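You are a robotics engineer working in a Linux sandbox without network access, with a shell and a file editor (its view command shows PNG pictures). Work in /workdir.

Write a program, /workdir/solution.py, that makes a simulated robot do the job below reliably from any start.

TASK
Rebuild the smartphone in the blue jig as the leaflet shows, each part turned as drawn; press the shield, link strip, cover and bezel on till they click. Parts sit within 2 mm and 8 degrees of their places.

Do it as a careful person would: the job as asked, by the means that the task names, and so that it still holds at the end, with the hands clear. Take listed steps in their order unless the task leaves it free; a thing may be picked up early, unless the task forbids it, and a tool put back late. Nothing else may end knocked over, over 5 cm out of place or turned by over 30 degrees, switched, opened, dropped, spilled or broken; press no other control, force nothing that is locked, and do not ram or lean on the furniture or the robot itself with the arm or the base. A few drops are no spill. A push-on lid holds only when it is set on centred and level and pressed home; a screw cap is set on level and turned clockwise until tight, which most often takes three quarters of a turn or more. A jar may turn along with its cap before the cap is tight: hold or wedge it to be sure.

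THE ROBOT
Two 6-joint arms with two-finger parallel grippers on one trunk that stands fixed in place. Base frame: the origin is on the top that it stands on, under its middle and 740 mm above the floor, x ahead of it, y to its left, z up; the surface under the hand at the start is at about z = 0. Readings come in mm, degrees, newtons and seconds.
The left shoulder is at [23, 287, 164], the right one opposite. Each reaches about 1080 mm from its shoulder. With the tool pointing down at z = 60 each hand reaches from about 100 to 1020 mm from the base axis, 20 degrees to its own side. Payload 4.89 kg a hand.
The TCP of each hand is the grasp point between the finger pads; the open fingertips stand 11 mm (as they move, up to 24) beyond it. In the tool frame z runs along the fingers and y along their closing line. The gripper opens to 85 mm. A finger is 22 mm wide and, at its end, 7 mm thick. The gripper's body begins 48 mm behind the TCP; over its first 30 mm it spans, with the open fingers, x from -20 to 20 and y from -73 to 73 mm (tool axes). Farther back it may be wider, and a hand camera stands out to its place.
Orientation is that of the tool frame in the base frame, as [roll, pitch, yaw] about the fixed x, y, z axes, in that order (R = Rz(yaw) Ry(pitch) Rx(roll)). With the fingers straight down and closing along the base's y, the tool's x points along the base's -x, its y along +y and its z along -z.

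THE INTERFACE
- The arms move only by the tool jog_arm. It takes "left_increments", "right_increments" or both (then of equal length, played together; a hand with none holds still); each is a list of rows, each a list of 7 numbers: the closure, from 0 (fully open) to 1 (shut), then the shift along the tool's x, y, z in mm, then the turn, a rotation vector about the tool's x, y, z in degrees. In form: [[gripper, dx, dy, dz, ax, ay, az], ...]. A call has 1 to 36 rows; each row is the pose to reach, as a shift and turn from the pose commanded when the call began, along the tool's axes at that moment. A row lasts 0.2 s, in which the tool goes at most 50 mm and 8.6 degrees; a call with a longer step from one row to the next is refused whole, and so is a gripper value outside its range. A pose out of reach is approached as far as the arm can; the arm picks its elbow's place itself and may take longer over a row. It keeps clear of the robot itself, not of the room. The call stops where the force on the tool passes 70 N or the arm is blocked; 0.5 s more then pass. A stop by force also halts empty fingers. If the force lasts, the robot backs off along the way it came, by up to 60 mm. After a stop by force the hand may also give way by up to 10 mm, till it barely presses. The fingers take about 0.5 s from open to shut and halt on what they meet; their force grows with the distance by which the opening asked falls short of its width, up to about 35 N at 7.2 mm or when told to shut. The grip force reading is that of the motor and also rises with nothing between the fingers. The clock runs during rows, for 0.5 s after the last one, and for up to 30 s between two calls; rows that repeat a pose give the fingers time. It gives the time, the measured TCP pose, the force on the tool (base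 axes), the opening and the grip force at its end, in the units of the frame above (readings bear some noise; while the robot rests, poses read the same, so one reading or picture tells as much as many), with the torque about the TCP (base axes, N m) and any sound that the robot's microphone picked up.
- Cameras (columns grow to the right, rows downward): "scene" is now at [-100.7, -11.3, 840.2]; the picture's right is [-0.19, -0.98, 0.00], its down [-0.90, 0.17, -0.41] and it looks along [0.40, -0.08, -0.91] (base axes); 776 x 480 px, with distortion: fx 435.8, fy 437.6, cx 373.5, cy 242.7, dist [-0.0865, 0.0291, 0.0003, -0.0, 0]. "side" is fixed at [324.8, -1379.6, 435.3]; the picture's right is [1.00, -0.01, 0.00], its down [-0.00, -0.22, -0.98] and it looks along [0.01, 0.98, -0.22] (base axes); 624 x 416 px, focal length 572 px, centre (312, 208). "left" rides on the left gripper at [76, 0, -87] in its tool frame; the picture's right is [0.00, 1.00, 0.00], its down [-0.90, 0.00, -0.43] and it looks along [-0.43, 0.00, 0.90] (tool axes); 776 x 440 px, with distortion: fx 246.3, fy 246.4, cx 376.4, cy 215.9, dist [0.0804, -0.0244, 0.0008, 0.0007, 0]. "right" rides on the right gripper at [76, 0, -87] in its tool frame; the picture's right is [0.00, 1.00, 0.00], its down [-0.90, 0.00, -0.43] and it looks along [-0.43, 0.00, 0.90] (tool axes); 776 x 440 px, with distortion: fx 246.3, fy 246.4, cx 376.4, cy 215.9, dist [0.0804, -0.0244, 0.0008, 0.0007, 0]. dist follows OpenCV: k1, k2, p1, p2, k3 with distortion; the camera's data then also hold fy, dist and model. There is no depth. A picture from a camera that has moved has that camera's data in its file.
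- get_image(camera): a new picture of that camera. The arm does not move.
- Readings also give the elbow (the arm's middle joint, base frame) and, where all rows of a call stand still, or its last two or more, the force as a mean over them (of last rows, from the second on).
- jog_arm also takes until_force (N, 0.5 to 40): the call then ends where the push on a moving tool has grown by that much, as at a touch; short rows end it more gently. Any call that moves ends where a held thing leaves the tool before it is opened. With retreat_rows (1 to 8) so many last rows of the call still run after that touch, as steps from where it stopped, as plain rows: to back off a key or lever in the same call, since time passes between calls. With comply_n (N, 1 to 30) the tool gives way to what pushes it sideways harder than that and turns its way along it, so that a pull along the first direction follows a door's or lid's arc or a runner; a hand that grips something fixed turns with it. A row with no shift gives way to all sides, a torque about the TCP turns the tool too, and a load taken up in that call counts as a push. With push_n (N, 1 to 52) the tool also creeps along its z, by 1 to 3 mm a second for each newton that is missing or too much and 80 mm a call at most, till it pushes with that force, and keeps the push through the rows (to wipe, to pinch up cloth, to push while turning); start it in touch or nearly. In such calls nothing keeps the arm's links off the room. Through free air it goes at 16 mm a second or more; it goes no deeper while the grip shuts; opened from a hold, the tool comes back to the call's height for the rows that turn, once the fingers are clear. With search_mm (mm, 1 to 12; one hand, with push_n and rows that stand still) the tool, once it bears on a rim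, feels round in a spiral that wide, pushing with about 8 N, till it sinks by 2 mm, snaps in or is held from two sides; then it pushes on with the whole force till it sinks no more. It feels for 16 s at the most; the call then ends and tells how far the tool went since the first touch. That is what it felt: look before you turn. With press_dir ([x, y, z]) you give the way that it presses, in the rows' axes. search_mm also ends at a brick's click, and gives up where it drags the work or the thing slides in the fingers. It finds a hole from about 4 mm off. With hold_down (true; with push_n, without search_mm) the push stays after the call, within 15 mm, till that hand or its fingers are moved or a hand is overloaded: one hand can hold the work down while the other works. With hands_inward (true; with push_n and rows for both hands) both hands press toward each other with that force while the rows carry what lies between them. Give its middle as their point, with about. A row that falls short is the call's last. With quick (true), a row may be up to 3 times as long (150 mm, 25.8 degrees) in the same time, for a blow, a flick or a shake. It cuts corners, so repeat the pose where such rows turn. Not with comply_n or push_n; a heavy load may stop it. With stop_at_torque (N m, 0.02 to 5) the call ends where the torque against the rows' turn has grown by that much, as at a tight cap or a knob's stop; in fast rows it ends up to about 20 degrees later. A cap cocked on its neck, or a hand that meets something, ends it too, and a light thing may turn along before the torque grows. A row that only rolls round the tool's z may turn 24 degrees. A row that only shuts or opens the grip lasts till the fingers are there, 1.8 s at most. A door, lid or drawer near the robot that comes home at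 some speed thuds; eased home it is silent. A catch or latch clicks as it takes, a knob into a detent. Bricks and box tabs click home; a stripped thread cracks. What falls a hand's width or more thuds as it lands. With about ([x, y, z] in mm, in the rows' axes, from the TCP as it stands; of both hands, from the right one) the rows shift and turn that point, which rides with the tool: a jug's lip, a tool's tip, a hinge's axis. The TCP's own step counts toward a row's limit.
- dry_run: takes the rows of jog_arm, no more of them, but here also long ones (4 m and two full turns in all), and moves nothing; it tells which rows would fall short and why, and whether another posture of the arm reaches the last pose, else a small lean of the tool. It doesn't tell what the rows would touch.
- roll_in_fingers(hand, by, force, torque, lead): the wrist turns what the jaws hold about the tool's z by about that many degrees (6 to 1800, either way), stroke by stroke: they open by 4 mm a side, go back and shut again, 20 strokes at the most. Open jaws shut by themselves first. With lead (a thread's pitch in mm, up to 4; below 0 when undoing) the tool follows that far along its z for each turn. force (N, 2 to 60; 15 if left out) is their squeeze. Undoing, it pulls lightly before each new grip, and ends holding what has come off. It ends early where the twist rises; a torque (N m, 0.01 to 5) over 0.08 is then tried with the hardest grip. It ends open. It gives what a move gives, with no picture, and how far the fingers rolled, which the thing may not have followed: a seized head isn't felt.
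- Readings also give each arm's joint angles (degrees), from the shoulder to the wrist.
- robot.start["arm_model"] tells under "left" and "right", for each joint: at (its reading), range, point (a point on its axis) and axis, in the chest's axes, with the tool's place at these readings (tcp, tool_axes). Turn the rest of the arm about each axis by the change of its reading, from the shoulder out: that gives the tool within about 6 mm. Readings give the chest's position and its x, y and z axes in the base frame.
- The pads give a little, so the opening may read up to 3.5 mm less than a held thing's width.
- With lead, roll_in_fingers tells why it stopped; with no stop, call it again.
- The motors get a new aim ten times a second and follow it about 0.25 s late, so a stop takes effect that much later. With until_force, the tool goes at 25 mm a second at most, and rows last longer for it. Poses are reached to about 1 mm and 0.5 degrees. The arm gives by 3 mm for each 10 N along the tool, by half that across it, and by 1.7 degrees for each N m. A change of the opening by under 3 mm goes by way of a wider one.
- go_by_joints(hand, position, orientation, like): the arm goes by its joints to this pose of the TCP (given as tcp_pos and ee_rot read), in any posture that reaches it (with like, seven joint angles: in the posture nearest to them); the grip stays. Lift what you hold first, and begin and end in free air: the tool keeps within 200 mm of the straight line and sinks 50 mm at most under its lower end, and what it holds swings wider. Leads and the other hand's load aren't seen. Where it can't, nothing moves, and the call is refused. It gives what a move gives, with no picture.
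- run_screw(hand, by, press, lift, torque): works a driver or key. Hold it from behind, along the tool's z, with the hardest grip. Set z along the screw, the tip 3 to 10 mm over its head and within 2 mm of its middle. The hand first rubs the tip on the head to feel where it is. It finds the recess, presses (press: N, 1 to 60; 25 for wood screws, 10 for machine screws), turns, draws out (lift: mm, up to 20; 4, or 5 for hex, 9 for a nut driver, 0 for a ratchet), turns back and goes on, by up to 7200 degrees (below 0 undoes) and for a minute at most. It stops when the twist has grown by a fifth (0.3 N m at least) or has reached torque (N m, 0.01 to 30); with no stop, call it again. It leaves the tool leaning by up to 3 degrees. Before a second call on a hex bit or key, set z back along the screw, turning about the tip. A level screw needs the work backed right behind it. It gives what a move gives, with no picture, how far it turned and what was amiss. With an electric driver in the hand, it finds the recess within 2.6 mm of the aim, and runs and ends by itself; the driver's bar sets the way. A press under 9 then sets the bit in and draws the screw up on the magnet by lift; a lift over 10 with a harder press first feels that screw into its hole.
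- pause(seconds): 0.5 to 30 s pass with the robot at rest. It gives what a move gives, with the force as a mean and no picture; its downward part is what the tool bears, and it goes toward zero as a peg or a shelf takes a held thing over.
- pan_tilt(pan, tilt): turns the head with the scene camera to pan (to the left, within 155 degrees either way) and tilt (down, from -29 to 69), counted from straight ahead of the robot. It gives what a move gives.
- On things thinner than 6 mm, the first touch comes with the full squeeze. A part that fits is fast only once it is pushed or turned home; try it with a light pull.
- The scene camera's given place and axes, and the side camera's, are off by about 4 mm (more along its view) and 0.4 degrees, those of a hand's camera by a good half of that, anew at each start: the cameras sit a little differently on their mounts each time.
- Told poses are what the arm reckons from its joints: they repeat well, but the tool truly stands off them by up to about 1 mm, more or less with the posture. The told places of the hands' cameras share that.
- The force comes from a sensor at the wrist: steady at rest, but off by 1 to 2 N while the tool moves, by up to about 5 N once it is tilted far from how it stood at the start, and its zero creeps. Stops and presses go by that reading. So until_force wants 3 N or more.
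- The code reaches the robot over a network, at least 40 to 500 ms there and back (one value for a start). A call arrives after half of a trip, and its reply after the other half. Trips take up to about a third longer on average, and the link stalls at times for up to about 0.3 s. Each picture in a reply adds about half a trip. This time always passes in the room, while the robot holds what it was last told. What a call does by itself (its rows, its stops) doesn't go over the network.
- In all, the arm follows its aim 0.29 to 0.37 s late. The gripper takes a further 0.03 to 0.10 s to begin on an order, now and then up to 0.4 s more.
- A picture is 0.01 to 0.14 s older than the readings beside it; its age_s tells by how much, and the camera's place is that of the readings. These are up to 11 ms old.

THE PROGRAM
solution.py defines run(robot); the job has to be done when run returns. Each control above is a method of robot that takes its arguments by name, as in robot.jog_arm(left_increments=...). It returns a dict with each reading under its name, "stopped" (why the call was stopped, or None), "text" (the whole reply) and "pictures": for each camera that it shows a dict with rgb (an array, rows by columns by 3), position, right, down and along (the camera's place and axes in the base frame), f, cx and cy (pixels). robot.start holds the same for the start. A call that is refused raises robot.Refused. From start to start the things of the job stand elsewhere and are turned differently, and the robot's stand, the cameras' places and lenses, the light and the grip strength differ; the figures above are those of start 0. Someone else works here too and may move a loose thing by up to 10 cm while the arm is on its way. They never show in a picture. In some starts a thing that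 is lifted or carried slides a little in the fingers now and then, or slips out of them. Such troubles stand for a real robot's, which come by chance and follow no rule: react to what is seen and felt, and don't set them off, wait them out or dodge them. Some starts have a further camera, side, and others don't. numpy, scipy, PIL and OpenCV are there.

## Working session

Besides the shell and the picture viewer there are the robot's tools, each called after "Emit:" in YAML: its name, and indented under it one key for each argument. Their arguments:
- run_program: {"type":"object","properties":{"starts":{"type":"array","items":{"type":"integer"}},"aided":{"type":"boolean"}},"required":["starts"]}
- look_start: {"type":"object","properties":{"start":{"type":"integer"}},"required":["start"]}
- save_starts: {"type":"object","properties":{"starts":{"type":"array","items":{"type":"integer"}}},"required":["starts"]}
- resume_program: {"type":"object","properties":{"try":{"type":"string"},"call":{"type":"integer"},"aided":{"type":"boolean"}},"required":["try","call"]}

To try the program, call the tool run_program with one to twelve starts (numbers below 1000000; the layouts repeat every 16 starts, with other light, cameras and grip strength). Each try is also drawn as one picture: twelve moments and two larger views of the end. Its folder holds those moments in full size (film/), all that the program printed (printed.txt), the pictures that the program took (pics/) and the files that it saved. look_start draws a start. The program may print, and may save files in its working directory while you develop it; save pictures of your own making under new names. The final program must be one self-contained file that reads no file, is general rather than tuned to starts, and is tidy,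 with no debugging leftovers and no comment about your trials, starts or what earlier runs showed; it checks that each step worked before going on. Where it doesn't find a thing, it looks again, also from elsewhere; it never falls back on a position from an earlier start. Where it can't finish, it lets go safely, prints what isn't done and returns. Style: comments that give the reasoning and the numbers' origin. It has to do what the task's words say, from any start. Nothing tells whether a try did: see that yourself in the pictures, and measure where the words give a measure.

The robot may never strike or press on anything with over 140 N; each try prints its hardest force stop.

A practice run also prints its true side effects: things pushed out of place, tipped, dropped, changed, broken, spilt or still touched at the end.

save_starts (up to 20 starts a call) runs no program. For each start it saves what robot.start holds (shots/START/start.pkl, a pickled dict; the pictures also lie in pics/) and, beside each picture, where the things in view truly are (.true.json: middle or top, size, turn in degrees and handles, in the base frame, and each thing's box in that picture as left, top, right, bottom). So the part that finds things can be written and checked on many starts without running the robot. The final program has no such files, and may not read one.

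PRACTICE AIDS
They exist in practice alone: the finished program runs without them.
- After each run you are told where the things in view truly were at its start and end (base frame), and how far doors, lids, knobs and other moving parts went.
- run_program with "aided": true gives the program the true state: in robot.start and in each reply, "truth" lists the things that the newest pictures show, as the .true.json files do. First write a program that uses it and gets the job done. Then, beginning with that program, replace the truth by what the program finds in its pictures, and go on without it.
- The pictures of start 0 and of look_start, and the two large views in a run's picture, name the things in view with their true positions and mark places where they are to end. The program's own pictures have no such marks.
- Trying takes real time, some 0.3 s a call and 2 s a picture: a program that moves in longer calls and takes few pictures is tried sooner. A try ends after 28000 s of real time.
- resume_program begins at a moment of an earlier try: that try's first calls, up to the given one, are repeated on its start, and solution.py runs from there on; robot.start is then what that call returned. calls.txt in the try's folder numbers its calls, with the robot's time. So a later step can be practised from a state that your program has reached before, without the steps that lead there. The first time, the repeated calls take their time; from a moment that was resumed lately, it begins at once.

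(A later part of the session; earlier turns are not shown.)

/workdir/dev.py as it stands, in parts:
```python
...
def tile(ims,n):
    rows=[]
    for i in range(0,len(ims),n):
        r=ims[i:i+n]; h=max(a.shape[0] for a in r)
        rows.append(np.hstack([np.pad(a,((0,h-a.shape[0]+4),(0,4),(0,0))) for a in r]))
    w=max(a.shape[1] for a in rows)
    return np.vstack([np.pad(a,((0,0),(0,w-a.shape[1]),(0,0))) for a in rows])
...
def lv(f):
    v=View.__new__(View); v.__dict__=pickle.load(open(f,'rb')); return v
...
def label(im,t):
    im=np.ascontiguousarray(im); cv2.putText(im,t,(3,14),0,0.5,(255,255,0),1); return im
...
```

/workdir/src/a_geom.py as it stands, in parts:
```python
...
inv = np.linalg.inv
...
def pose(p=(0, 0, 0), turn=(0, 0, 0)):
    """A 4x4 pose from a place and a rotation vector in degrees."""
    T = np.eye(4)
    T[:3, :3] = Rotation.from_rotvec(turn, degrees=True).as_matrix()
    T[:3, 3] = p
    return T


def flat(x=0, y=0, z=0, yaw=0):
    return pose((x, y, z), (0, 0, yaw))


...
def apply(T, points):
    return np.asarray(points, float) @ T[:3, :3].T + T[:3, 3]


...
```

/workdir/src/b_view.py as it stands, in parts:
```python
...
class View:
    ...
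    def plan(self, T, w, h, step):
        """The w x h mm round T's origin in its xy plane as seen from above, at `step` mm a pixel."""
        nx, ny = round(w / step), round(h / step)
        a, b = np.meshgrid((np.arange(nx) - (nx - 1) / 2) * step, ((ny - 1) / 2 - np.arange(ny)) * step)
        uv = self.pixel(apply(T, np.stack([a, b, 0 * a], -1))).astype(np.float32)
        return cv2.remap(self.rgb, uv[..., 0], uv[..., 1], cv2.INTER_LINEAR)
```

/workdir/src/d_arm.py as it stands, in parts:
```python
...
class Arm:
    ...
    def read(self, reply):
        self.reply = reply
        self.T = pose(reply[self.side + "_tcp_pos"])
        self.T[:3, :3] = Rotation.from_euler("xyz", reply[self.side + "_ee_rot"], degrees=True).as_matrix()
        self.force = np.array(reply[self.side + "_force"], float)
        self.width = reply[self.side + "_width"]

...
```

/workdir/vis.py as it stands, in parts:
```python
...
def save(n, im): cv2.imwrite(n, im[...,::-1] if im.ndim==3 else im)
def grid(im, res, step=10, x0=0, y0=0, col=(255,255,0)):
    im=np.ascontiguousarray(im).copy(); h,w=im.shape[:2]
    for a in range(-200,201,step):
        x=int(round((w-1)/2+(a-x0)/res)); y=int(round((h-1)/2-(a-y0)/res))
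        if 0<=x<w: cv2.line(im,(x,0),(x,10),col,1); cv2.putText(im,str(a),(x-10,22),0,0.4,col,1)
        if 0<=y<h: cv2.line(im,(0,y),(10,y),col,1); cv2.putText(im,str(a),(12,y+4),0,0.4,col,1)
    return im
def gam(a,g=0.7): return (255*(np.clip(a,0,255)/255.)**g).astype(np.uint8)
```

```bash
cd /workdir; cat src/d_arm.py src/e_parts.py
```

```text
class Trouble(Exception):
    """A step did not work."""


# Fingertips beyond the TCP against the opening, measured by touching the table.
TIP_REACH = ((0, 8.9, 17.5, 25.7, 34.3, 47.2, 59.1, 72.3, 85.1), (23.9, 24.3, 24.2, 23.85, 23.0, 21.4, 19.15, 15.6, 11.0))


def tip(width):
    return float(np.interp(width, *TIP_REACH))


class Arm:
    def __init__(self, robot, side):
        self.robot, self.side = robot, side
        self.axis = np.array(robot.start["arm_model"][side]["point"][0][:2])
        self.grip = 0.0
        self.read(robot.start)
        self.aim = self.T.copy()
        self.mount = inv(self.T) @ told_pose(robot.start["pictures"][side])

    def read(self, reply):
        self.reply = reply
        self.T = pose(reply[self.side + "_tcp_pos"])
        self.T[:3, :3] = Rotation.from_euler("xyz", reply[self.side + "_ee_rot"], degrees=True).as_matrix()
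        self.force = np.array(reply[self.side + "_force"], float)
        self.width = reply[self.side + "_width"]

    def rows(self, poses):
        steps = [inv(self.aim) @ T for T in poses]
        return {self.side + "_increments": [[float(v) for v in (self.grip, *S[:3, 3], *turn_of(S))] for S in steps]}

    def play(self, poses, **options):
        """Run through the poses, one a row; returns why it stopped, if it did."""
        for k in range(0, len(poses), 36):
            self.read(self.robot.jog_arm(**self.rows(poses[k:k + 36]), **options))
            self.aim = poses[k:k + 36][-1]
            if self.reply["stopped"]:
                self.aim = self.T.copy()
                return self.reply["stopped"]
        return None

    def line(self, A, B, step=40.0):
        turn = turn_of(inv(A) @ B)
        n = int(max(1, np.ceil(norm(B[:3, 3] - A[:3, 3]) / step), np.ceil(norm(turn) / 8)))
        return [shifted(A @ pose(turn=turn * k / n), (B[:3, 3] - A[:3, 3]) * k / n) for k in range(1, n + 1)]

    def arc(self, A, B, step=40.0):
        """From A to B round the arm's own base, which a straight line might cut too closely."""
        def polar(T):
            d = T[:2, 3] - self.axis
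            bearing = np.degrees(np.arctan2(d[1], d[0]))
            return np.array([norm(d), bearing, T[2, 3], bearing + wrap(heading_of(T) - bearing)])
        a, b = polar(A), polar(B)
        length = norm([b[0] - a[0], max(a[0], b[0]) * np.radians(b[1] - a[1]), b[2] - a[2]])
        n = int(max(1, np.ceil(length / step), np.ceil(abs(b[3] - a[3]) / 8)))
        return [down(*(self.axis + r * np.array([np.cos(np.radians(t)), np.sin(np.radians(t))])), z, h)
                for r, t, z, h in np.linspace(a, b, n + 1)[1:]]

    def route(self, T, over):
        A, B = at_height(self.aim, max(over, self.aim[2, 3])), at_height(T, max(over, T[2, 3]))
        poses = self.line(self.aim, A) if A[2, 3] > self.aim[2, 3] + 0.5 else []
        poses += self.arc(A, B)
        return poses + self.line(poses[-1], T) + [T] * 2

    def reaches(self, T, over):
        poses = self.route(T, over)
        return "fall short" not in self.robot.dry_run(**self.rows(poses[::-1 - len(poses) // 36][::-1]))["text"]

    def go(self, T, over=0.0):
        stopped = self.play(self.route(T, over))
        if stopped or norm(self.T[:3, 3] - T[:3, 3]) > 3:
            self.aim = self.T.copy()
            raise Trouble(f"the {self.side} hand did not get to {T[:3, 3].round()}: {stopped}")

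    def trim(self, goal, point, near=0.45):
        """Bring `point` (tool frame) to where it is when the tool stands at `goal`.

        The arm moves in steps of 1 mm and 0.5 degrees, and each step of 1 mm scatters by 0.2 mm.
        So it bobs until chance leaves it near, and leans to cover the rest: 0.2 mm a step."""
        def miss():
            return apply(goal, point) - apply(self.T, point)
        for _ in range(12):
            if np.abs(miss()).max() <= near:
                break
            self.play([raised(goal, 1.5)] * 2 + [goal] * 3)
        for _ in range(2):
            lever = self.T[:3, :3] @ point
            lean = np.degrees(np.cross(lever, miss() * [1, 1, 0]) / (lever @ lever))
            lean[2] = wrap(yaw_of(goal) - yaw_of(self.T))
            if np.abs(lean).max() < 0.3:
                break
            self.play([pose(self.T[:3, 3]) @ pose(turn=lean) @ pose(-self.T[:3, 3]) @ self.T] * 3)
        return miss()

    def open_to(self, width):
        self.grip = float(np.clip(1 - width / 85, 0, 1))
        self.play([self.aim])

    def touch(self, depth, force=3.0, step=0.7):
        """Go down by at most `depth`; True at a touch."""
        return bool(self.play(self.line(self.aim, raised(self.aim, -depth), step), until_force=force))

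    def look(self):
        view = View(self.robot.get_image(camera=self.side)["pictures"][self.side], self.T.copy(), self.mount)
        w = self.width / 2
        for s in (1, -1):
            finger = [(-0.3, tip(self.width) + 0.5), (8, tip(self.width) + 0.5), (-0.3, -22), (22, -22)]
            links = [(w - 6, -22), (w + 22, -22), (10, -70), (75, -70)]
            view.hidden.append(apply(self.T, [(x, s * (w + y), z) for x in (-12, 12) for y, z in finger]))
            view.hidden.append(apply(self.T, [(x, s * y, z) for x in (-20, 20) for y, z in links]))
        view.hidden.append(apply(self.T, [(x, y, z) for x in (-38, 38) for y in (-40, 40) for z in (-70, -50)]))
        return view

    def park(self):
        out = 1 if self.side == "left" else -1
        bearing = np.radians(150 * out)
        self.go(down(*(self.axis + 420 * np.array([np.cos(bearing), np.sin(bearing)])), 430, 150 * out), 430)


BLACK, STEEL, GOLD, GREEN = (45, 45, 45), (175, 172, 155), (205, 165, 70), (30, 115, 65)
BLUE, LENS, ORANGE, RED = (40, 85, 170), (40, 65, 110), (215, 120, 45), (175, 40, 40)
YELLOW, WHITE, GREY, TEAL = (220, 200, 60), (215, 215, 205), (85, 85, 90), (15, 110, 105)


def prints(z, colour, w, h, *places):
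    return [face for u, v in places or [(0, 0)] for face in block(u, v, w, h, z, z, colour)]


def dots(z, colour, d, *places):
    return [face for u, v in places or [(0, 0)] for face in disc(u, v, d, z, z, colour)]


class Part:
    def __init__(self, name, faces, seat, across, width, tips, clear, at=(0, 0)):
        self.name, self.faces, self.seat = name, faces, flat(*seat)
        self.across, self.width, self.tips, self.clear, self.at = across, width, tips, clear, at

    def grasp(self):
        """The tool's pose in the part's frame when it grips."""
        return down(*self.at, self.tips + tip(self.width), 90 if self.across == "u" else 0)


PADS = prints(0, BLACK, 33, 37, (-5.6, -11.5)) + prints(0, ORANGE, 18, 28, (14.9, 31.95))

CHARGING = Part("charging board",
                block(0, 0, 40.5, 12, 0, 2, GREEN) + block(-6.7, -2, 8.1, 7.4, 2, 3.8, STEEL)
                + prints(2.6, GOLD, 6.3, 3.3, (15.05, 0.1)),
                (6.4, -56.2, 0), "v", 12.4, -0.5, 4.4)
LOGIC = Part("logic board",
             block(5.4, 0, 23.5, 36, 0, 1.9, GREEN)[:1] + block(0, -6.55, 34.3, 22.9, 0, 1.9, GREEN)
             + prints(1.9, GREEN, 23.5, 36, (5.4, 0)) + block(5.1, 11.2, 10.9, 10, 1.9, 3.2, BLACK)
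             + prints(2.5, GOLD, 6.4, 3.35, (11.8, -13.15)) + block(-5.2, -7.1, 18.3, 14.3, 1.9, 3.75, GOLD)
             + prints(3.8, BLACK, 10.9, 10.9, (-5.2, -7.1)),
             (9.4, 31.8, 0), "v", 36, -0.5, 4.0, (4, 0))
LARGE = Part("large camera",
             block(0, 0, 14.8, 14.8, 0, 3.9, STEEL) + disc(0, 0, 11.1, 3.9, 5.2, BLACK) + dots(5.4, LENS, 7.2)
             + dots(5.7, BLACK, 2.7),
             (-19.35, 55.2, 0), "u", 15, 0.7, 4.4)
SMALL = Part("small camera",
             block(0, 0, 13, 13, 0, 3.9, BLACK) + disc(0, 0, 9.5, 3.9, 5.2, BLACK) + dots(5.4, LENS, 5.9)
             + dots(5.7, BLACK, 2.4),
             (-19.35, 39.1, 0), "u", 13, 0.7, 4.4)
EARPIECE = Part("earpiece",
                block(0, 0, 19.8, 9.7, 0, 4.2, BLACK) + prints(4.4, STEEL, 13.35, 7.3)
                + prints(4.4, GOLD, 1.9, 6.3, (-8.2, 0), (8.2, 0)),
                (14.95, 57.7, 0), "v", 10, 1.0, 4.4)
SELFIE = Part("selfie camera", block(0, 0, 11, 11, 0, 3.8, ORANGE) + prints(4.1, STEEL, 7, 7),
              (-4.35, 57.1, 0), "v", 11, 0.7, 4.5, (3, 0))
FLASH = Part("flash", block(0, 0, 11, 11, 0, 3.85, WHITE) + dots(4.25, YELLOW, 6.4),
             (-4.35, 44.1, 0), "v", 11, 0.7, 4.7, (3, 0))
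MOTOR = Part("vibration motor", disc(0, 0, 10.8, 0, 3.6, STEEL) + dots(4.15, BLUE, 8.55),
             (-21.35, -42.4, 0), "u", 11, 0.7, 4.4)
SOCKET = Part("headphone socket", block(0, 0, 11, 12.4, 0, 4.1, BLUE) + prints(4.5, GOLD, 9, 3, (0, 4.2)),
              (-21.35, -56.1, 0), "u", 11, 0.9, 4.4)
SPEAKER = Part("loudspeaker",
               block(0, 0, 29.7, 11.6, 0, 4.3, BLACK) + prints(4.6, STEEL, 16, 8.7)
               + dots(4.6, RED, 4.1, (-11.35, 0), (11.35, 0)),
               (0.95, -42.5, 0), "v", 12, 1.0, 4.4)
BATTERY = Part("battery",
               block(0, 0, 42.7, 46.4, 0, 4.2, BLACK) + prints(4.5, YELLOW, 40.6, 5.85, (0, 19.35))
               + prints(4.5, ORANGE, 10.6, 8.85, (10.95, 17.85)),
               (-5.6, -11.5, 0), "u", 43, 1.0, 4.4)
STRIP = Part("link strip",
             block(0, 0, 8.1, 76, 1.4, 2, ORANGE) + block(0, 37.75, 7.9, 5.9, 1.4, 2.1, STEEL)
             + block(0, -37.75, 7.9, 5.9, 1.4, 2.1, STEEL),
             (21.35, -18.75, 2.2), "u", 8, -0.7, 4.9)
SHIELD = Part("steel shield",
              block(0, 0, 22, 18, 1, 2.3, STEEL)
              + dots(2.35, BLACK, 0.8, *[(u, v) for u in (-7, 0, 7) for v in (-4.95, 4.95)]),
              (4.2, 24.7, 1.9), "u", 22, -0.5, 4.9)
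COVER = Part("back cover", block(0, 0, 59.7, 131.8, 0, 3.6, TEAL, 3) + prints(3.8, GREY, 25.2, 27.7, (-12.8, 47.3)),
             (0, 0, 3), "u", 60, 0.0, 4.0)
BEZEL = Part("camera bezel",
             block(0, 0, 29.8, 32.4, 2, 3.4, BLACK, 2) + dots(4.05, STEEL, 11.85, (-6.55, 7.7))
             + dots(4.05, LENS, 10.1, (-6.55, 7.7)) + dots(4.05, STEEL, 10.2, (-6.55, -8.25))
             + dots(4.05, LENS, 8.5, (-6.55, -8.25)) + prints(4.05, YELLOW, 4.2, 13.1, (8.35, -3.3)),
             (-12.8, 47.3, 5), "u", 30, 0.8, 7.5)
TRAY = Part("SIM tray",
            block(0.4, 0, 21, 14.4, 0, 1.4, GREY) + prints(1.7, GOLD, 12.4, 8.85, (1.85, 0))
            + block(-9.9, 0, 1.7, 16.1, -0.5, 2.3, RED),
            (-21, 22.3, 0.5), "v", 15, -1.0, 0, (-16, 0))
PARTS = [CHARGING, LOGIC, SMALL, LARGE, EARPIECE, SELFIE, FLASH, MOTOR, SOCKET, SPEAKER, BATTERY, STRIP, SHIELD,
         COVER, BEZEL, TRAY]
```

```bash
cd /workdir; cat src/z_lib.py src/z_dev.py dev.py; cat runs/013_start32/printed.txt | head -120
```

```text
import pickle
np.set_printoptions(suppress=True, linewidth=200, precision=2)
WHERE = {"charging board": (185, -290.5, -84), "logic board": (312.9, 155.3, -56.3), "small camera": (219, 166.5, -60.4),
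         "large camera": (285, 204, -56), "earpiece": (340.2, 106.6, -59.4), "selfie camera": (255.2, 122.6, -55.7),
         "flash": (282.9, 74, -64.5), "vibration motor": (306, -273, -86), "headphone socket": (251.9, -278, -87.6),
         "loudspeaker": (231, -352.4, -81.6), "battery": (371.5, -244.7, -80.8), "link strip": (277.3, -225.5, -84.6),
         "steel shield": (229, 43.5, -60.6), "back cover": (344.8, -341.6, -84.6), "camera bezel": (147.7, 126.1, -60.5),
         "SIM tray": (160.5, 58.6, -60.6)}
N = [0]
S = {}
def keep(arm, tag):
    v = arm.look(); N[0] += 1
    pickle.dump(v.__dict__, open(f"{N[0]:03d}_{tag.replace(' ', '_')}.pkl", "wb"))
    return v
def six(T): return np.r_[T[:3, 3], turn_of(T)]
def refine(views, faces, G, spread):
    x, P = fit(views, lambda x: (faces, [inv(v.T) @ G @ pose(x[:3], x[3:]) for v in views]), spread)
    return G @ pose(x[:3], x[3:])
def feel(L, u, v, h, z0, depth, tag):
    F = S["F"]
    L.grip = 1.0
    L.go(F @ down(u, v, z0 + 23.9, h), F[2, 3] + 40)
    hit = L.touch(depth); z = L.T[2, 3] - 23.9 - F[2, 3]
    print("feel", tag, hit, round(z, 2), L.force)
    return z
def calibrate(L, F):
    S["F"] = F
    F = raised(F, feel(L, -5.6, -11.5, 90, 5, 10, "floor"))
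    L.grip = 0
    views = []
    for u, v, h in ((0, -10, 90), (0, 65, 90), (65, 10, 0), (0, 10, 0), (-65, 10, 180), (0, 10, 180)):
        L.go(F @ down(u, v, 35, h), F[2, 3] + 35); views.append(keep(L, "cal"))
    x, P = fit(views, lambda x: (PADS, [inv(v.tool @ L.mount @ pose(x[:3], x[3:6])) @ F @ flat(x[6], x[7], 0, x[8]) for v in views]),
               [3, 3, 3, .5, .5, .5, 5, 5, 5], (6, 5, 4, 3, 2, 1.5, 1, .8, .8, .8))
    L.mount = L.mount @ pose(x[:3], x[3:6]); S["F"] = F @ flat(x[6], x[7], 0, x[8])
    print("mount", six(L.mount).tolist(), "frame", six(S["F"]).tolist())
    for v in views:
        v.T = v.tool @ L.mount
    print(np.array([six(inv(S["F"]) @ refine([v], PADS, S["F"], [2, 2, 1e-3, 1e-3, 1e-3, 2]))[[0, 1, 5]] for v in views]).T)
def in_hand(L, part, H, tag):
    c = keep(L, part.name + " " + tag)
    x, P = fit([c], lambda x: (part.faces, [inv(L.mount) @ pose((0.5 * x[0], 0, 0.73 * x[0])) @ H]), [2])
    print(" in hand", tag, x, L.width)
    return pose((0.5 * x[0], 0, 0.73 * x[0])) @ H
def pick(L, part, G=None, squeeze=2.5):
    if G is None:
        x, y, yaw = WHERE[part.name]; G = flat(x, y, 13, yaw)
    T = raised(G @ part.grasp(), 10)
    L.grip = max(0, 1 - (part.width + 22) / 85)
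    A = next(A for A in (raised(T, 4) @ pose(turn=(0, 0, t)) @ pose((-70, 0, 0)) for t in (0, -90, 90)) if L.reaches(A, 65))
    L.go(A, 65); a = keep(L, part.name + " a")
    L.go(T); b = keep(L, part.name + " b")
    G = refine([a, b], part.faces, G, [3, 3, 2, .01, .01, 3]); print(part.name, "at", six(G))
    T = G @ part.grasp()
    L.grip = max(0, 1 - (part.width + 6) / 85)
    L.go(T)
    L.grip = 1 - (part.width - squeeze) / 85; L.play([L.aim] * 3)
    H = inv(L.T) @ G; nominal = inv(part.grasp())
    print(" grip", L.width, L.reply["left_gripper_force"], L.force, "off", (H - nominal)[:3, 3])
    H[1, 3], H[:3, :3] = nominal[1, 3], nominal[:3, :3]
    L.go(raised(L.aim, 8))
    return H
def place(L, part, H, seat=None):
    F = S["F"]
    seat = F @ (part.seat if seat is None else seat)
    T = at_height(seat @ inv(H), F[2, 3] + part.clear + tip(part.width))
    L.go(raised(T, 5), 65)
    H = in_hand(L, part, H, "d")
    T = at_height(seat @ inv(H), F[2, 3] + part.clear + tip(part.width))
    L.go(T); print(" trim", L.trim(T, H[:3, 3], 0.6), "force", L.force, "at", six(inv(seat) @ L.T @ H))
    L.grip = 1 - (part.width + 3) / 85; L.play([L.aim] * 2); print(" sound", L.reply.get("sound"))
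    return check(L, part, seat)
def check(L, part, seat):
    T = raised(seat @ part.grasp(), 12)
    L.play(L.line(L.aim, raised(L.aim, 8))); L.grip = max(0, 1 - (part.width + 30) / 85)
    L.go(T); e = keep(L, part.name + " e")
    L.go(T @ pose((-70, 0, 0))); f = keep(L, part.name + " f")
    G = refine([e, f], part.faces, seat, [2, 2, 2, 4, 4, 5]); print(" seated", six(inv(seat) @ G))
    return G
def run(robot):
    L, R = Arm(robot, "left"), Arm(robot, "right")
    R.park(); L.go(down(400, 150, 400, 0), 400)
    calibrate(L, flat(327, -80, 23, -90))
    for u, v, h, tag in ((8, 13, 90, "rib"), (-33, -12, 90, "left wall"), (34, -12, 90, "right wall"), (0, 70, 0, "top wall"), (-18, 22, 90, "cage"), (-38, -60, 90, "block")):
        feel(L, u, v, h, 6, 12, tag)
    for part in PARTS[:11]:
        place(L, part, pick(L, part))
import pickle, glob, time
for f in sorted(glob.glob('/workdir/src/[a-y]_*.py')): exec(compile(open(f).read(), f, 'exec'))
from vis import save, load, gam, grid
def sheet(patches, k=4, n=5):
    out=[]
    for p in patches:
        a=np.zeros((p.shape[0]*p.shape[1],3)); b=a.copy(); a[p.edge]=p.rgb; b[p.edge]=p.drawn
        out.append(np.vstack([a.reshape(p.shape)[::-1,::-1],b.reshape(p.shape)[::-1,::-1]]))
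    return tile([cv2.resize(o,None,fx=k,fy=k,interpolation=cv2.INTER_NEAREST) for o in out],n)
def tile(ims,n):
    rows=[]
    for i in range(0,len(ims),n):
        r=ims[i:i+n]; h=max(a.shape[0] for a in r)
        rows.append(np.hstack([np.pad(a,((0,h-a.shape[0]+4),(0,4),(0,0))) for a in r]))
    w=max(a.shape[1] for a in rows)
    return np.vstack([np.pad(a,((0,0),(0,w-a.shape[1]),(0,0))) for a in rows])
np.set_printoptions(suppress=True, linewidth=200, precision=2)
def fingers(T,w):
    out=[]
    for s in (1,-1):
        c=np.array([[x,s*(w/2+y),tip(w)-z] for x in (-12,12) for y,z in ((-0.5,-0.5),(8,-0.5),(-0.5,45),(22,45))])
        out.append(apply(T,c))
        out.append(apply(T,[[x,s*y,z] for x in (-20,20) for y,z in ((w/2-6,-22),(w/2+22,-22),(10,-70),(75,-70))]))
    out.append(apply(T,[[x,y,z] for x in (-38,38) for y in (-40,40) for z in (-70,-50)]))
    return out
def lv(f):
    v=View.__new__(View); v.__dict__=pickle.load(open(f,'rb')); return v
def crop(v,X,w,h,k):
    c=v.pixel(np.array([X],float))[0]
    im=cv2.getRectSubPix(v.rgb,(w,h),tuple(map(float,c)))[::-1,::-1]
    return cv2.resize(im,None,fx=k,fy=k,interpolation=cv2.INTER_CUBIC)
def label(im,t):
    im=np.ascontiguousarray(im); cv2.putText(im,t,(3,14),0,0.5,(255,255,0),1); return im
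def six(T): return np.r_[T[:3, 3], turn_of(T)]
NOM=pose((76,0,-87)); NOM[:3,:3]=Rotation.from_matrix(np.array([[0,1,0],[-0.902,0,-0.431],[-0.431,0,0.902]]).T).as_matrix()
def refine(views, faces, G, spread, **k):
    x, P = fit(views, lambda x: (faces, [inv(v.T) @ G @ pose(x[:3], x[3:]) for v in views]), spread, **k)
    return G @ pose(x[:3], x[3:]), P
def overlay(v,faces,G,X,w,h,k):
    c=v.pixel(np.array([X],float))[0]
    im=np.ascontiguousarray(gam(cv2.resize(cv2.getRectSubPix(v.rgb,(w,h),tuple(map(float,c))),None,fx=k,fy=k,interpolation=cv2.INTER_CUBIC),0.6))
    for f in faces:
        p=((v.pixel(apply(G,f[0]))-c+[(w-1)/2,(h-1)/2]+0.5)*k-0.5).astype(np.float32)
        cv2.polylines(im,[(cv2.convexHull(p)*16).astype(int)],True,(255,0,0),1,cv2.LINE_AA,4)
    return im[::-1,::-1]
feel floor True 0.2 [-0.1 -0.6  0.7]
mount [74.46658524727043, -1.8171790171607212, -84.99333307061686, -20.20035248352552, -19.349696271049638, 88.37139823370761] frame [326.3411073918889, -80.13407970403463, 23.200000000000003, -0.0, -0.0, -90.08241428607177]
[[-0.37 -0.06  0.06 -0.09  0.04 -0.22]
 [ 0.19 -0.03 -0.03  0.02  0.02  0.24]
 [-0.09 -0.01  0.04  0.01 -0.01 -0.13]]
feel rib True 1.7 [ 0.2 -0.5  0.6]
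feel left wall True 2.2 [0.3 0.3 0.7]
feel right wall True 2.0 [0.3 0.  1.1]
feel top wall True 2.0 [0.1 0.3 0.7]
feel cage True 3.1 [ 0.2 -0.3  0.8]
feel block True 0.3 [ 0.2 -0.1  0. ]
charging board at [ 184.04 -290.89   13.45   -0.     -0.    -83.89]
 grip 12.5 7.3 [ 0.2 -0.1  0.1] off [-0.62  0.7  -0.51]
 in hand d [-0.82] 12.5
 trim [0.08 0.1  0.37] force [ 0.4 -0.1  0.2] at [ 0.1  -0.08  5.63  0.9   1.2  -0.03]
 sound None
 seated [-0.48 -0.86  1.54  4.65 -9.12  4.85]
logic board at [312.79 154.73  13.4    0.    -0.   -56.38]
 grip 36.0 9.2 [ 0.  -0.4  0. ] off [ 0.14 -0.38 -0.38]
 in hand d [-0.18] 36.0
 trim [ 0.11 -0.03  0.48] force [ 0.1  0.2 -0.3] at [-0.03 -0.11  4.52  1.6  -0.   -0.02]
 sound None
 seated [-0.62 -0.3  -2.78  0.5   0.56 -1.21]
small camera at [219.01 166.15  13.38  -0.     0.   -60.3 ]
 grip 13.3 7.9 [0.5 0.  0.1] off [ 0.16  0.49 -0.13]
 in hand d [-0.59] 13.3
 trim [0.01 0.12 0.34] force [ 0.2 -0.3  0.3] at [ 0.12 -0.01  3.92  0.3   1.5  -0.21]
 sound None
 seated [-0.83 -0.23 -2.73  1.36 -0.68 -0.87]
large camera at [285.13 203.64  13.25   0.    -0.   -55.91]
 grip 15.1 6.8 [ 0.   0.4 -0.1] off [ 0.3   0.74 -0.18]
 in hand d [0.73] 15.1
 trim [0.09 0.11 0.62] force [ 0.  -0.4 -0.5] at [ 0.11 -0.09  2.72  0.1   1.4  -0.32]
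 sound None
 seated [ 0.7  -0.12 -0.78 -8.62 -0.68  1.43]
earpiece at [339.94 105.97  12.82  -0.    -0.   -59.55]
 grip 9.9 7.7 [0.1 0.2 0.1] off [ 0.27  0.04 -0.21]
 in hand d [-0.83] 9.9
 trim [0.12 0.11 0.39] force [ 0.   0.  -0.1] at [ 0.11 -0.12  3.83  0.7   0.4  -0.12]
 sound None
 seated [-0.95 -0.49  1.28  3.63 -0.25  2.13]
selfie camera at [254.84 122.17  13.7    0.    -0.   -55.6 ]
 grip 10.7 19.3 [ 0.1  0.  -0.1] off [-0.09 -0.53 -0.07]
 in hand d [-0.34] 10.7
 trim [ 0.18 -0.02  0.18] force [ 0.2 -0.5 -0.6] at [-0.02 -0.18  3.94  1.3  -0.2  -0.02]
 sound None
 seated [ 0.17  0.91 -2.39  2.05 -4.04 -0.71]
flash at [282.51  73.36  13.24   0.    -0.   -64.84]
 grip 11.3 7.2 [-0.2 -0.4  0. ] off [-0.51 -0.41 -0.42]
 in hand d [0.29] 11.3
 trim [0.03 0.13 0.23] force [ 0.3 -0.1 -0.1] at [ 0.13 -0.03  3.97  0.7   0.9  -0.22]
 sound None
 seated [-0.73  0.28 -2.27  0.87  3.35 -1.3 ]
vibration motor at [ 305.62 -273.5    12.74   -0.      0.    -85.29]
 grip 11.3 17.7 [ 0.2 -0.2  0. ] off [-1.03 -0.59 -0.31]
 in hand d [-1.18] 11.3
 trim [-0.02 -0.43  0.2 ] force [ 0.1 -0.2 -0.2] at [-0.43  0.02  4.67  2.1  -0.7  -0.03]
 sound None
 seated [-0.43 -0.84 -2.48 -6.16  0.91 -0.1 ]
headphone socket at [ 251.19 -278.69   13.75    0.     -0.    -87.64]
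 grip 10.7 8.7 [ 0.3  0.3 -0.1] off [-0.53 -0.11 -0.12]
 in hand d [-0.59] 10.7
 trim [ 0.    0.09 -0.03] force [ 0.2 -0.5 -0.4] at [ 0.09 -0.    4.08  0.1   0.5  -0.22]
 sound None
 seated [ 0.07  0.28 -3.37  1.93 -0.08  0.03]
loudspeaker at [ 230.11 -352.68   13.59   -0.     -0.    -81.76]
 grip 11.6 7.1 [ 0.2  0.  -0.4] off [-0.01  0.92 -0.26]
 in hand d [-0.78] 11.6
 trim [-0.16  0.08  0.06] force [-0.1 -0.2 -0.1] at [ 0.08  0.16  4.17 -1.4   0.7  -0.11]
 sound None
 seated [-0.25 -0.18 -2.35  5.21 -1.53 -2.23]
battery at [ 371.07 -245.29   13.18   -0.      0.    -80.9 ]
 grip 42.9 7.2 [ 0.6 -0.5 -0.2] off [-0.22  0.24 -0.4 ]
 in hand d [0.04] 42.9
 trim [-0.08  0.04  0.62] force [ 0.2 -0.3  0. ] at [ 0.04  0.08  3.16 -1.2  -0.9  -0.21]
 sound None
 seated [-0.32  0.03 -3.34  0.81  0.55 -0.4 ]
```

```bash
cd /workdir; ls runs/013_start32 runs/013_start32/film | head -120; cat runs/013_start32/calls.txt | head -60; cat truth.py vis.py mk.sh
```

```text
runs/013_start32:
001_cal.pkl
002_cal.pkl
003_cal.pkl
004_cal.pkl
005_cal.pkl
006_cal.pkl
007_charging_board_a.pkl
008_charging_board_b.pkl
009_charging_board_d.pkl
010_charging_board_e.pkl
011_charging_board_f.pkl
012_logic_board_a.pkl
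013_logic_board_b.pkl
014_logic_board_d.pkl
015_logic_board_e.pkl
016_logic_board_f.pkl
017_small_camera_a.pkl
018_small_camera_b.pkl
019_small_camera_d.pkl
020_small_camera_e.pkl
021_small_camera_f.pkl
022_large_camera_a.pkl
023_large_camera_b.pkl
024_large_camera_d.pkl
025_large_camera_e.pkl
026_large_camera_f.pkl
027_earpiece_a.pkl
028_earpiece_b.pkl
029_earpiece_d.pkl
030_earpiece_e.pkl
031_earpiece_f.pkl
032_selfie_camera_a.pkl
033_selfie_camera_b.pkl
034_selfie_camera_d.pkl
035_selfie_camera_e.pkl
036_selfie_camera_f.pkl
037_flash_a.pkl
038_flash_b.pkl
039_flash_d.pkl
040_flash_e.pkl
041_flash_f.pkl
042_vibration_motor_a.pkl
043_vibration_motor_b.pkl
044_vibration_motor_d.pkl
045_vibration_motor_e.pkl
046_vibration_motor_f.pkl
047_headphone_socket_a.pkl
048_headphone_socket_b.pkl
049_headphone_socket_d.pkl
050_headphone_socket_e.pkl
051_headphone_socket_f.pkl
052_loudspeaker_a.pkl
053_loudspeaker_b.pkl
054_loudspeaker_d.pkl
055_loudspeaker_e.pkl
056_loudspeaker_f.pkl
057_battery_a.pkl
058_battery_b.pkl
059_battery_d.pkl
060_battery_e.pkl
061_battery_f.pkl
calls.txt
film
film.png
pics
printed.txt
solution.py

runs/013_start32/film:
00_0s.png
01_28s.png
02_49s.png
03_78s.png
04_94s.png
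05_119s.png
06_140s.png
07_179s.png
08_212s.png
09_266s.png
10_314s.png
11_380s.png
1 8.0 s jog_arm
2 9.2 s jog_arm
3 11.8 s jog_arm
4 15.3 s jog_arm
5 18.4 s jog_arm
6 20.2 s jog_arm
7 20.3 s get_image
8 22.2 s jog_arm
9 22.4 s get_image
10 26.3 s jog_arm
11 26.4 s get_image
12 28.3 s jog_arm
13 28.5 s get_image
14 34.6 s jog_arm
15 34.8 s get_image
16 36.6 s jog_arm
17 36.8 s get_image
18 42.2 s jog_arm
19 44.9 s jog_arm
20 46.9 s jog_arm
21 49.3 s jog_arm
22 51.3 s jog_arm
23 54.0 s jog_arm
24 58.0 s jog_arm
25 60.6 s jog_arm
26 64.6 s jog_arm
27 66.9 s jog_arm
28 69.1 s jog_arm
29 72.0 s jog_arm
30 72.1 s dry_run
31 75.9 s jog_arm
32 76.1 s get_image
33 78.0 s jog_arm
34 78.1 s get_image
35 79.9 s jog_arm
36 81.5 s jog_arm
37 83.1 s jog_arm
38 85.9 s jog_arm
39 86.1 s get_image
40 87.8 s jog_arm
41 89.2 s jog_arm
42 90.5 s jog_arm
43 91.7 s jog_arm
44 92.7 s jog_arm
45 94.3 s jog_arm
46 94.5 s get_image
47 96.4 s jog_arm
48 96.5 s get_image
49 96.9 s dry_run
50 100.1 s jog_arm
51 100.3 s get_image
52 102.1 s jog_arm
53 102.3 s get_image
54 104.2 s jog_arm
55 105.8 s jog_arm
56 107.4 s jog_arm
57 110.4 s jog_arm
58 110.5 s get_image
59 112.3 s jog_arm
60 114.1 s jog_arm
import json, numpy as np, os
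def truth(i):
    T={}
    for c in ['scene','side','left','right']:
        f=f'/workdir/shots/{i}/pics/000_{c}.true.json'
        if os.path.exists(f):
            for t in json.load(open(f))['things']: T[t['name']]=t
    return T
import numpy as np, cv2, pickle
def project(P, X):
    X = np.asarray(X, float) - np.asarray(P['position'])
    z = X @ np.asarray(P['along']); x = X @ np.asarray(P['right']) / z; y = X @ np.asarray(P['down']) / z
    k1, k2, p1, p2, k3 = P.get('dist', [0]*5)
    r2 = x*x + y*y; s = 1 + r2*(k1 + r2*(k2 + r2*k3))
    u = x*s + 2*p1*x*y + p2*(r2 + 2*x*x); v = y*s + p1*(r2 + 2*y*y) + 2*p2*x*y
    u = P['f']*u + P['cx']; v = P.get('fy', P['f'])*v + P['cy']
    bad = (z <= 1) | (r2 > 3.2)
    return np.stack([np.where(bad, -1e4, u), np.where(bad, -1e4, v)], -1)
def ray(P, uv):
    K = np.array([[P['f'],0,P['cx']],[0,P.get('fy',P['f']),P['cy']],[0,0,1.]])
    n = cv2.undistortPointsIter(np.asarray(uv,float).reshape(-1,1,2), K, np.asarray(P.get('dist',[0]*5),float), None, None, (3,50,1e-9)).reshape(-1,2)
    return n[:,:1]*np.asarray(P['right']) + n[:,1:]*np.asarray(P['down']) + np.asarray(P['along'])
def hit(P, uv, z):
    d = ray(P, uv); o = np.asarray(P['position'])
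    return o + d*((z-o[2])/d[:,2:3])
def plane(P, o, ex, ey, w, h, res, interp=cv2.INTER_CUBIC):
    "picture with ex to the right and ey up, centred on o"
    nx, ny = int(round(w/res)), int(round(h/res))
    a = (np.arange(nx)-(nx-1)/2)*res; b = -(np.arange(ny)-(ny-1)/2)*res
    X = np.asarray(o,float) + a[None,:,None]*np.asarray(ex) + b[:,None,None]*np.asarray(ey)
    uv = project(P, X).astype(np.float32)
    return cv2.remap(P['rgb'], uv[...,0], uv[...,1], interp)
def ortho(P, x, y, z, yaw, w, h, res):
    c, s = np.cos(np.radians(yaw)), np.sin(np.radians(yaw))
    return plane(P, [x,y,z], [c,s,0], [-s,c,0], w, h, res)
def load(n): return pickle.load(open(n+'.pkl','rb'))
def save(n, im): cv2.imwrite(n, im[...,::-1] if im.ndim==3 else im)
def grid(im, res, step=10, x0=0, y0=0, col=(255,255,0)):
    im=np.ascontiguousarray(im).copy(); h,w=im.shape[:2]
    for a in range(-200,201,step):
        x=int(round((w-1)/2+(a-x0)/res)); y=int(round((h-1)/2-(a-y0)/res))
        if 0<=x<w: cv2.line(im,(x,0),(x,10),col,1); cv2.putText(im,str(a),(x-10,22),0,0.4,col,1)
        if 0<=y<h: cv2.line(im,(0,y),(10,y),col,1); cv2.putText(im,str(a),(12,y+4),0,0.4,col,1)
    return im
def gam(a,g=0.7): return (255*(np.clip(a,0,255)/255.)**g).astype(np.uint8)
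#!/bin/bash
cd /workdir; cat src/[a-y]_*.py src/z_lib.py ${1:-src/z_dev.py} > solution.py; python3 -c "import ast;ast.parse(open('solution.py').read())"; wc -l solution.py; date
```

View /workdir/start0/pics/000_scene.png

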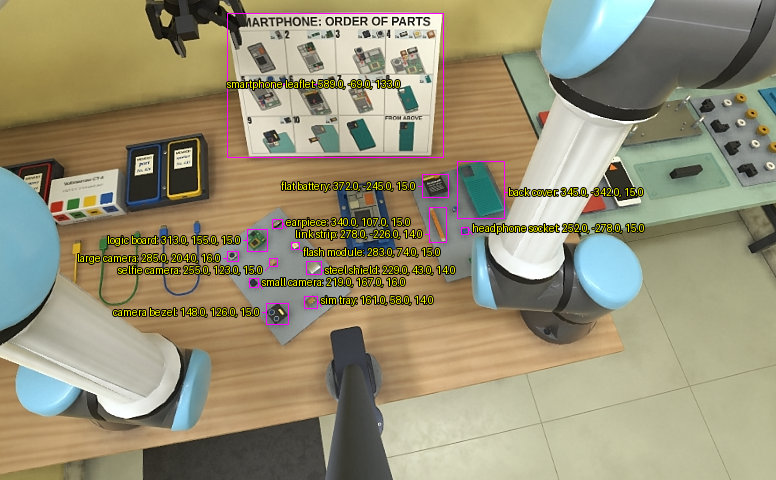

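```bash
cd /workdir; cat > t17.py <<'E'
exec(open('dev.py').read())
import sys
F=flat(326.3,-80.1,23.2,-90)
ims=[]
for r in ('013_start32','013_start0'):
  for f in ['002_cal','010_charging_board_e','011_charging_board_f','016_logic_board_f','021_small_camera_f','061_battery_f']:
    g=glob.glob(f'runs/{r}/*{f[3:]}.pkl'); g=sorted(g)[1 if 'cal' in f else 0]
    v=lv(g); ims.append(label(gam(v.plan(F,100,170,0.35)),f))
save('tmp/a.png',tile(ims,6))
E
python3 t17.py
```

```text
(no output)
```

View /workdir/tmp/a.png

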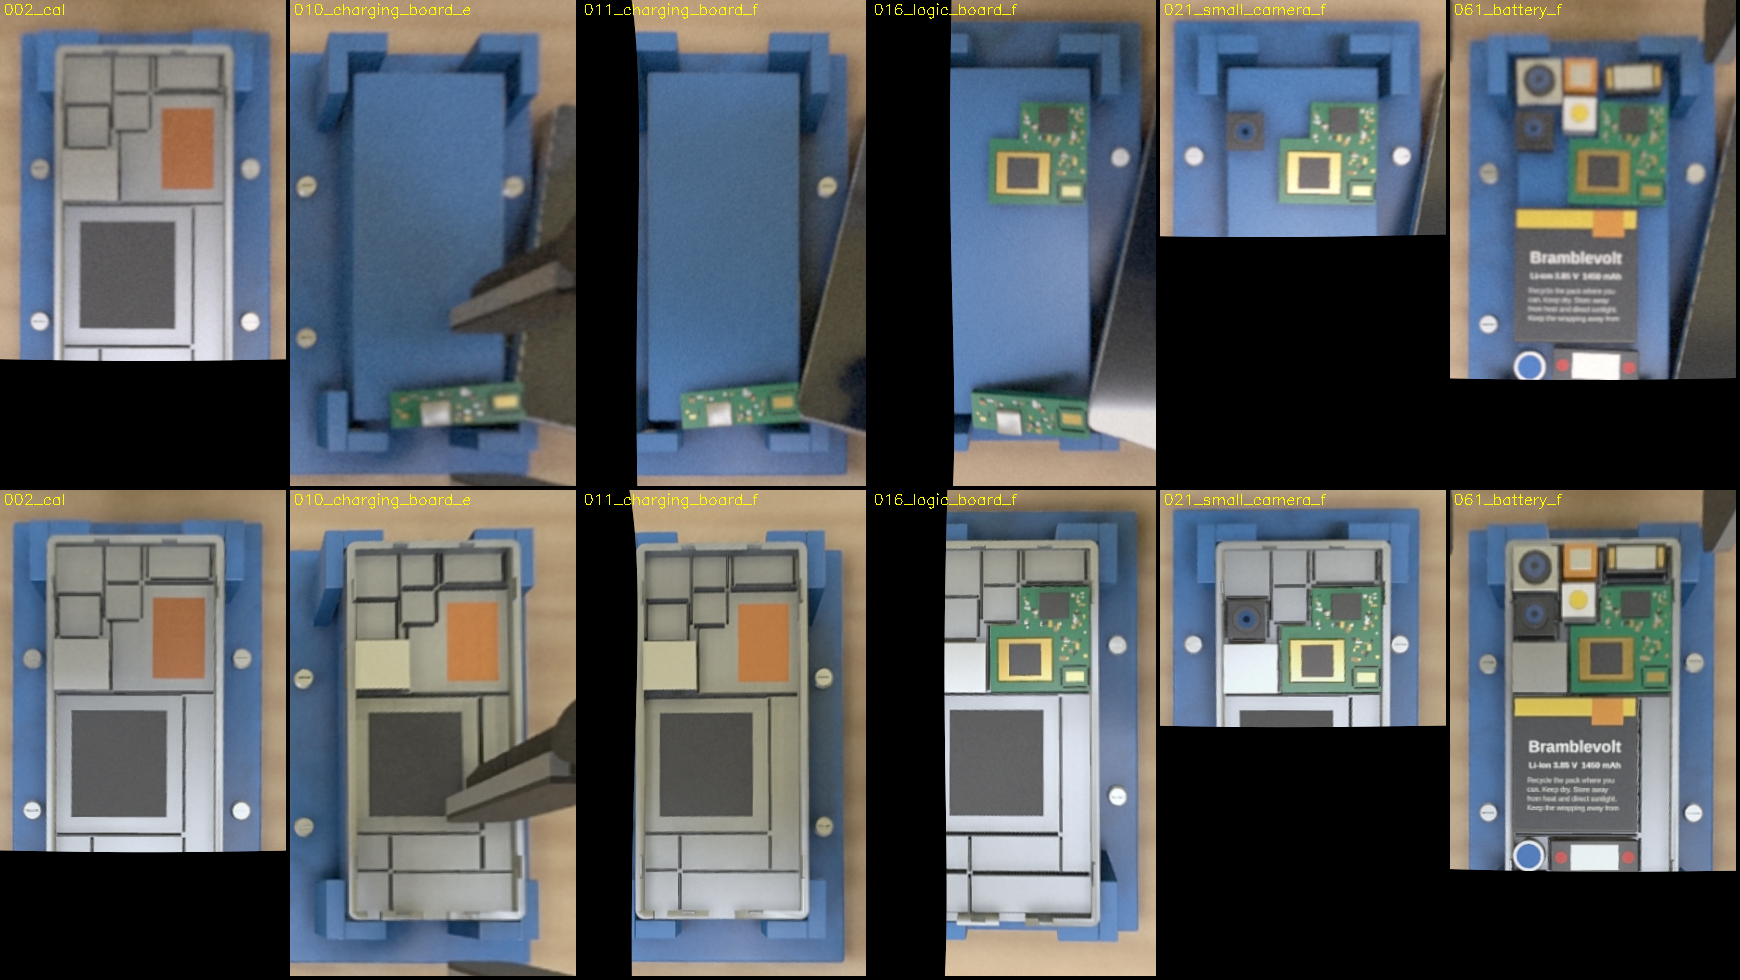

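View /workdir/runs/013_start32/film.png

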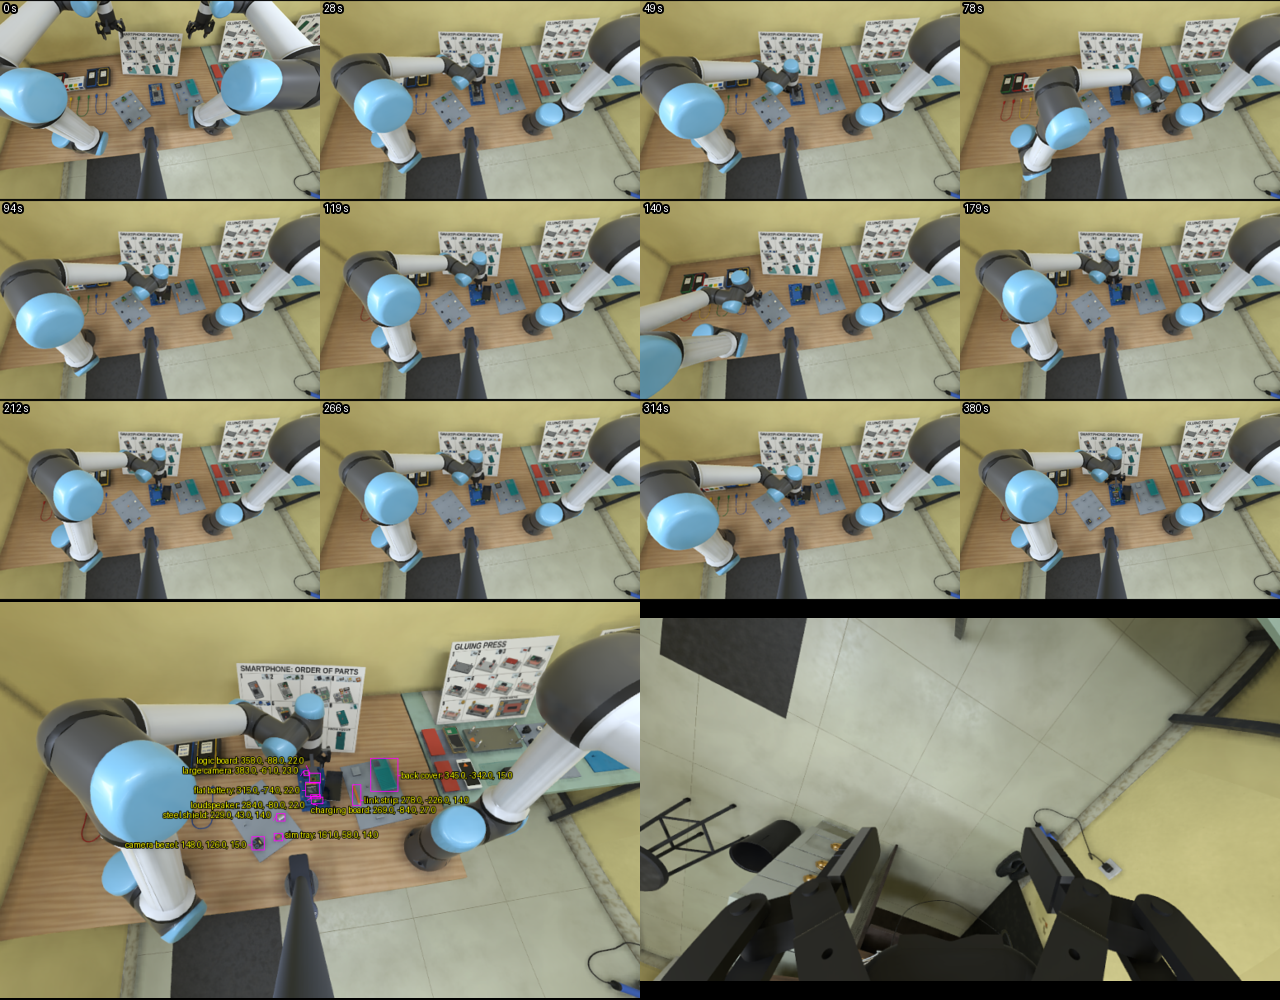

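```bash
cd /workdir; grep -h "^mount" runs/013_*/printed.txt; cat > t18.py <<'E'
exec(open('dev.py').read())
import ast,re
def calib(r):
    l=[l for l in open(f'runs/{r}/printed.txt') if l.startswith('mount')][0]
    m,f=[ast.literal_eval(s) for s in re.findall(r'\[.*?\]',l)]
    return pose(m[:3],m[3:]),pose(f[:3],f[3:])
if __name__=='__main__':
  M,F=calib('013_start0')
  ims=[]
  for g in sorted(glob.glob('runs/013_start0/*cal.pkl')):
    v=lv(g); v.T=v.tool@M; print(apply(inv(F),v.T[:3,3]))
    ims.append(grid(gam(v.plan(F,90,160,0.16),0.9),0.16))
  save('tmp/a.png',tile([ims[i] for i in (1,2,3)],3))
E
python3 t18.py
```

```text
mount [77.41645083652806, 0.43408221883300613, -84.92655169331984, -19.767943905321413, -21.05668473720437, 88.09572109240015] frame [327.0302204761119, -79.63705172377907, 22.800000000000004, 0.0, 0.0, -89.96949889155545]
mount [72.19763274745664, 0.7166489070934341, -84.04071043734073, -19.67373124919537, -19.755088448923914, 88.42817884338017] frame [327.0751723650928, -80.48157332582853, 23.200000000000003, 0.0, 0.0, -89.95031936417813]
mount [74.46658524727043, -1.8171790171607212, -84.99333307061686, -20.20035248352552, -19.349696271049638, 88.37139823370761] frame [326.3411073918889, -80.13407970403463, 23.200000000000003, -0.0, -0.0, -90.08241428607177]
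mount [71.88391937646408, -1.801715148947459, -85.87381549698493, -19.99795850463793, -19.683033800216844, 88.62111216749408] frame [327.1504798029136, -79.70151373839917, 22.9, 0.0, 0.0, -89.98337875036984]
[ -0.48 -87.45 119.63]
[  0.26 -12.25 120.23]
[-11.45  10.2  120.6 ]
[-76.75  10.   120.5 ]
[ 12.18   9.11 119.82]
[ 77.48   8.94 119.72]
```

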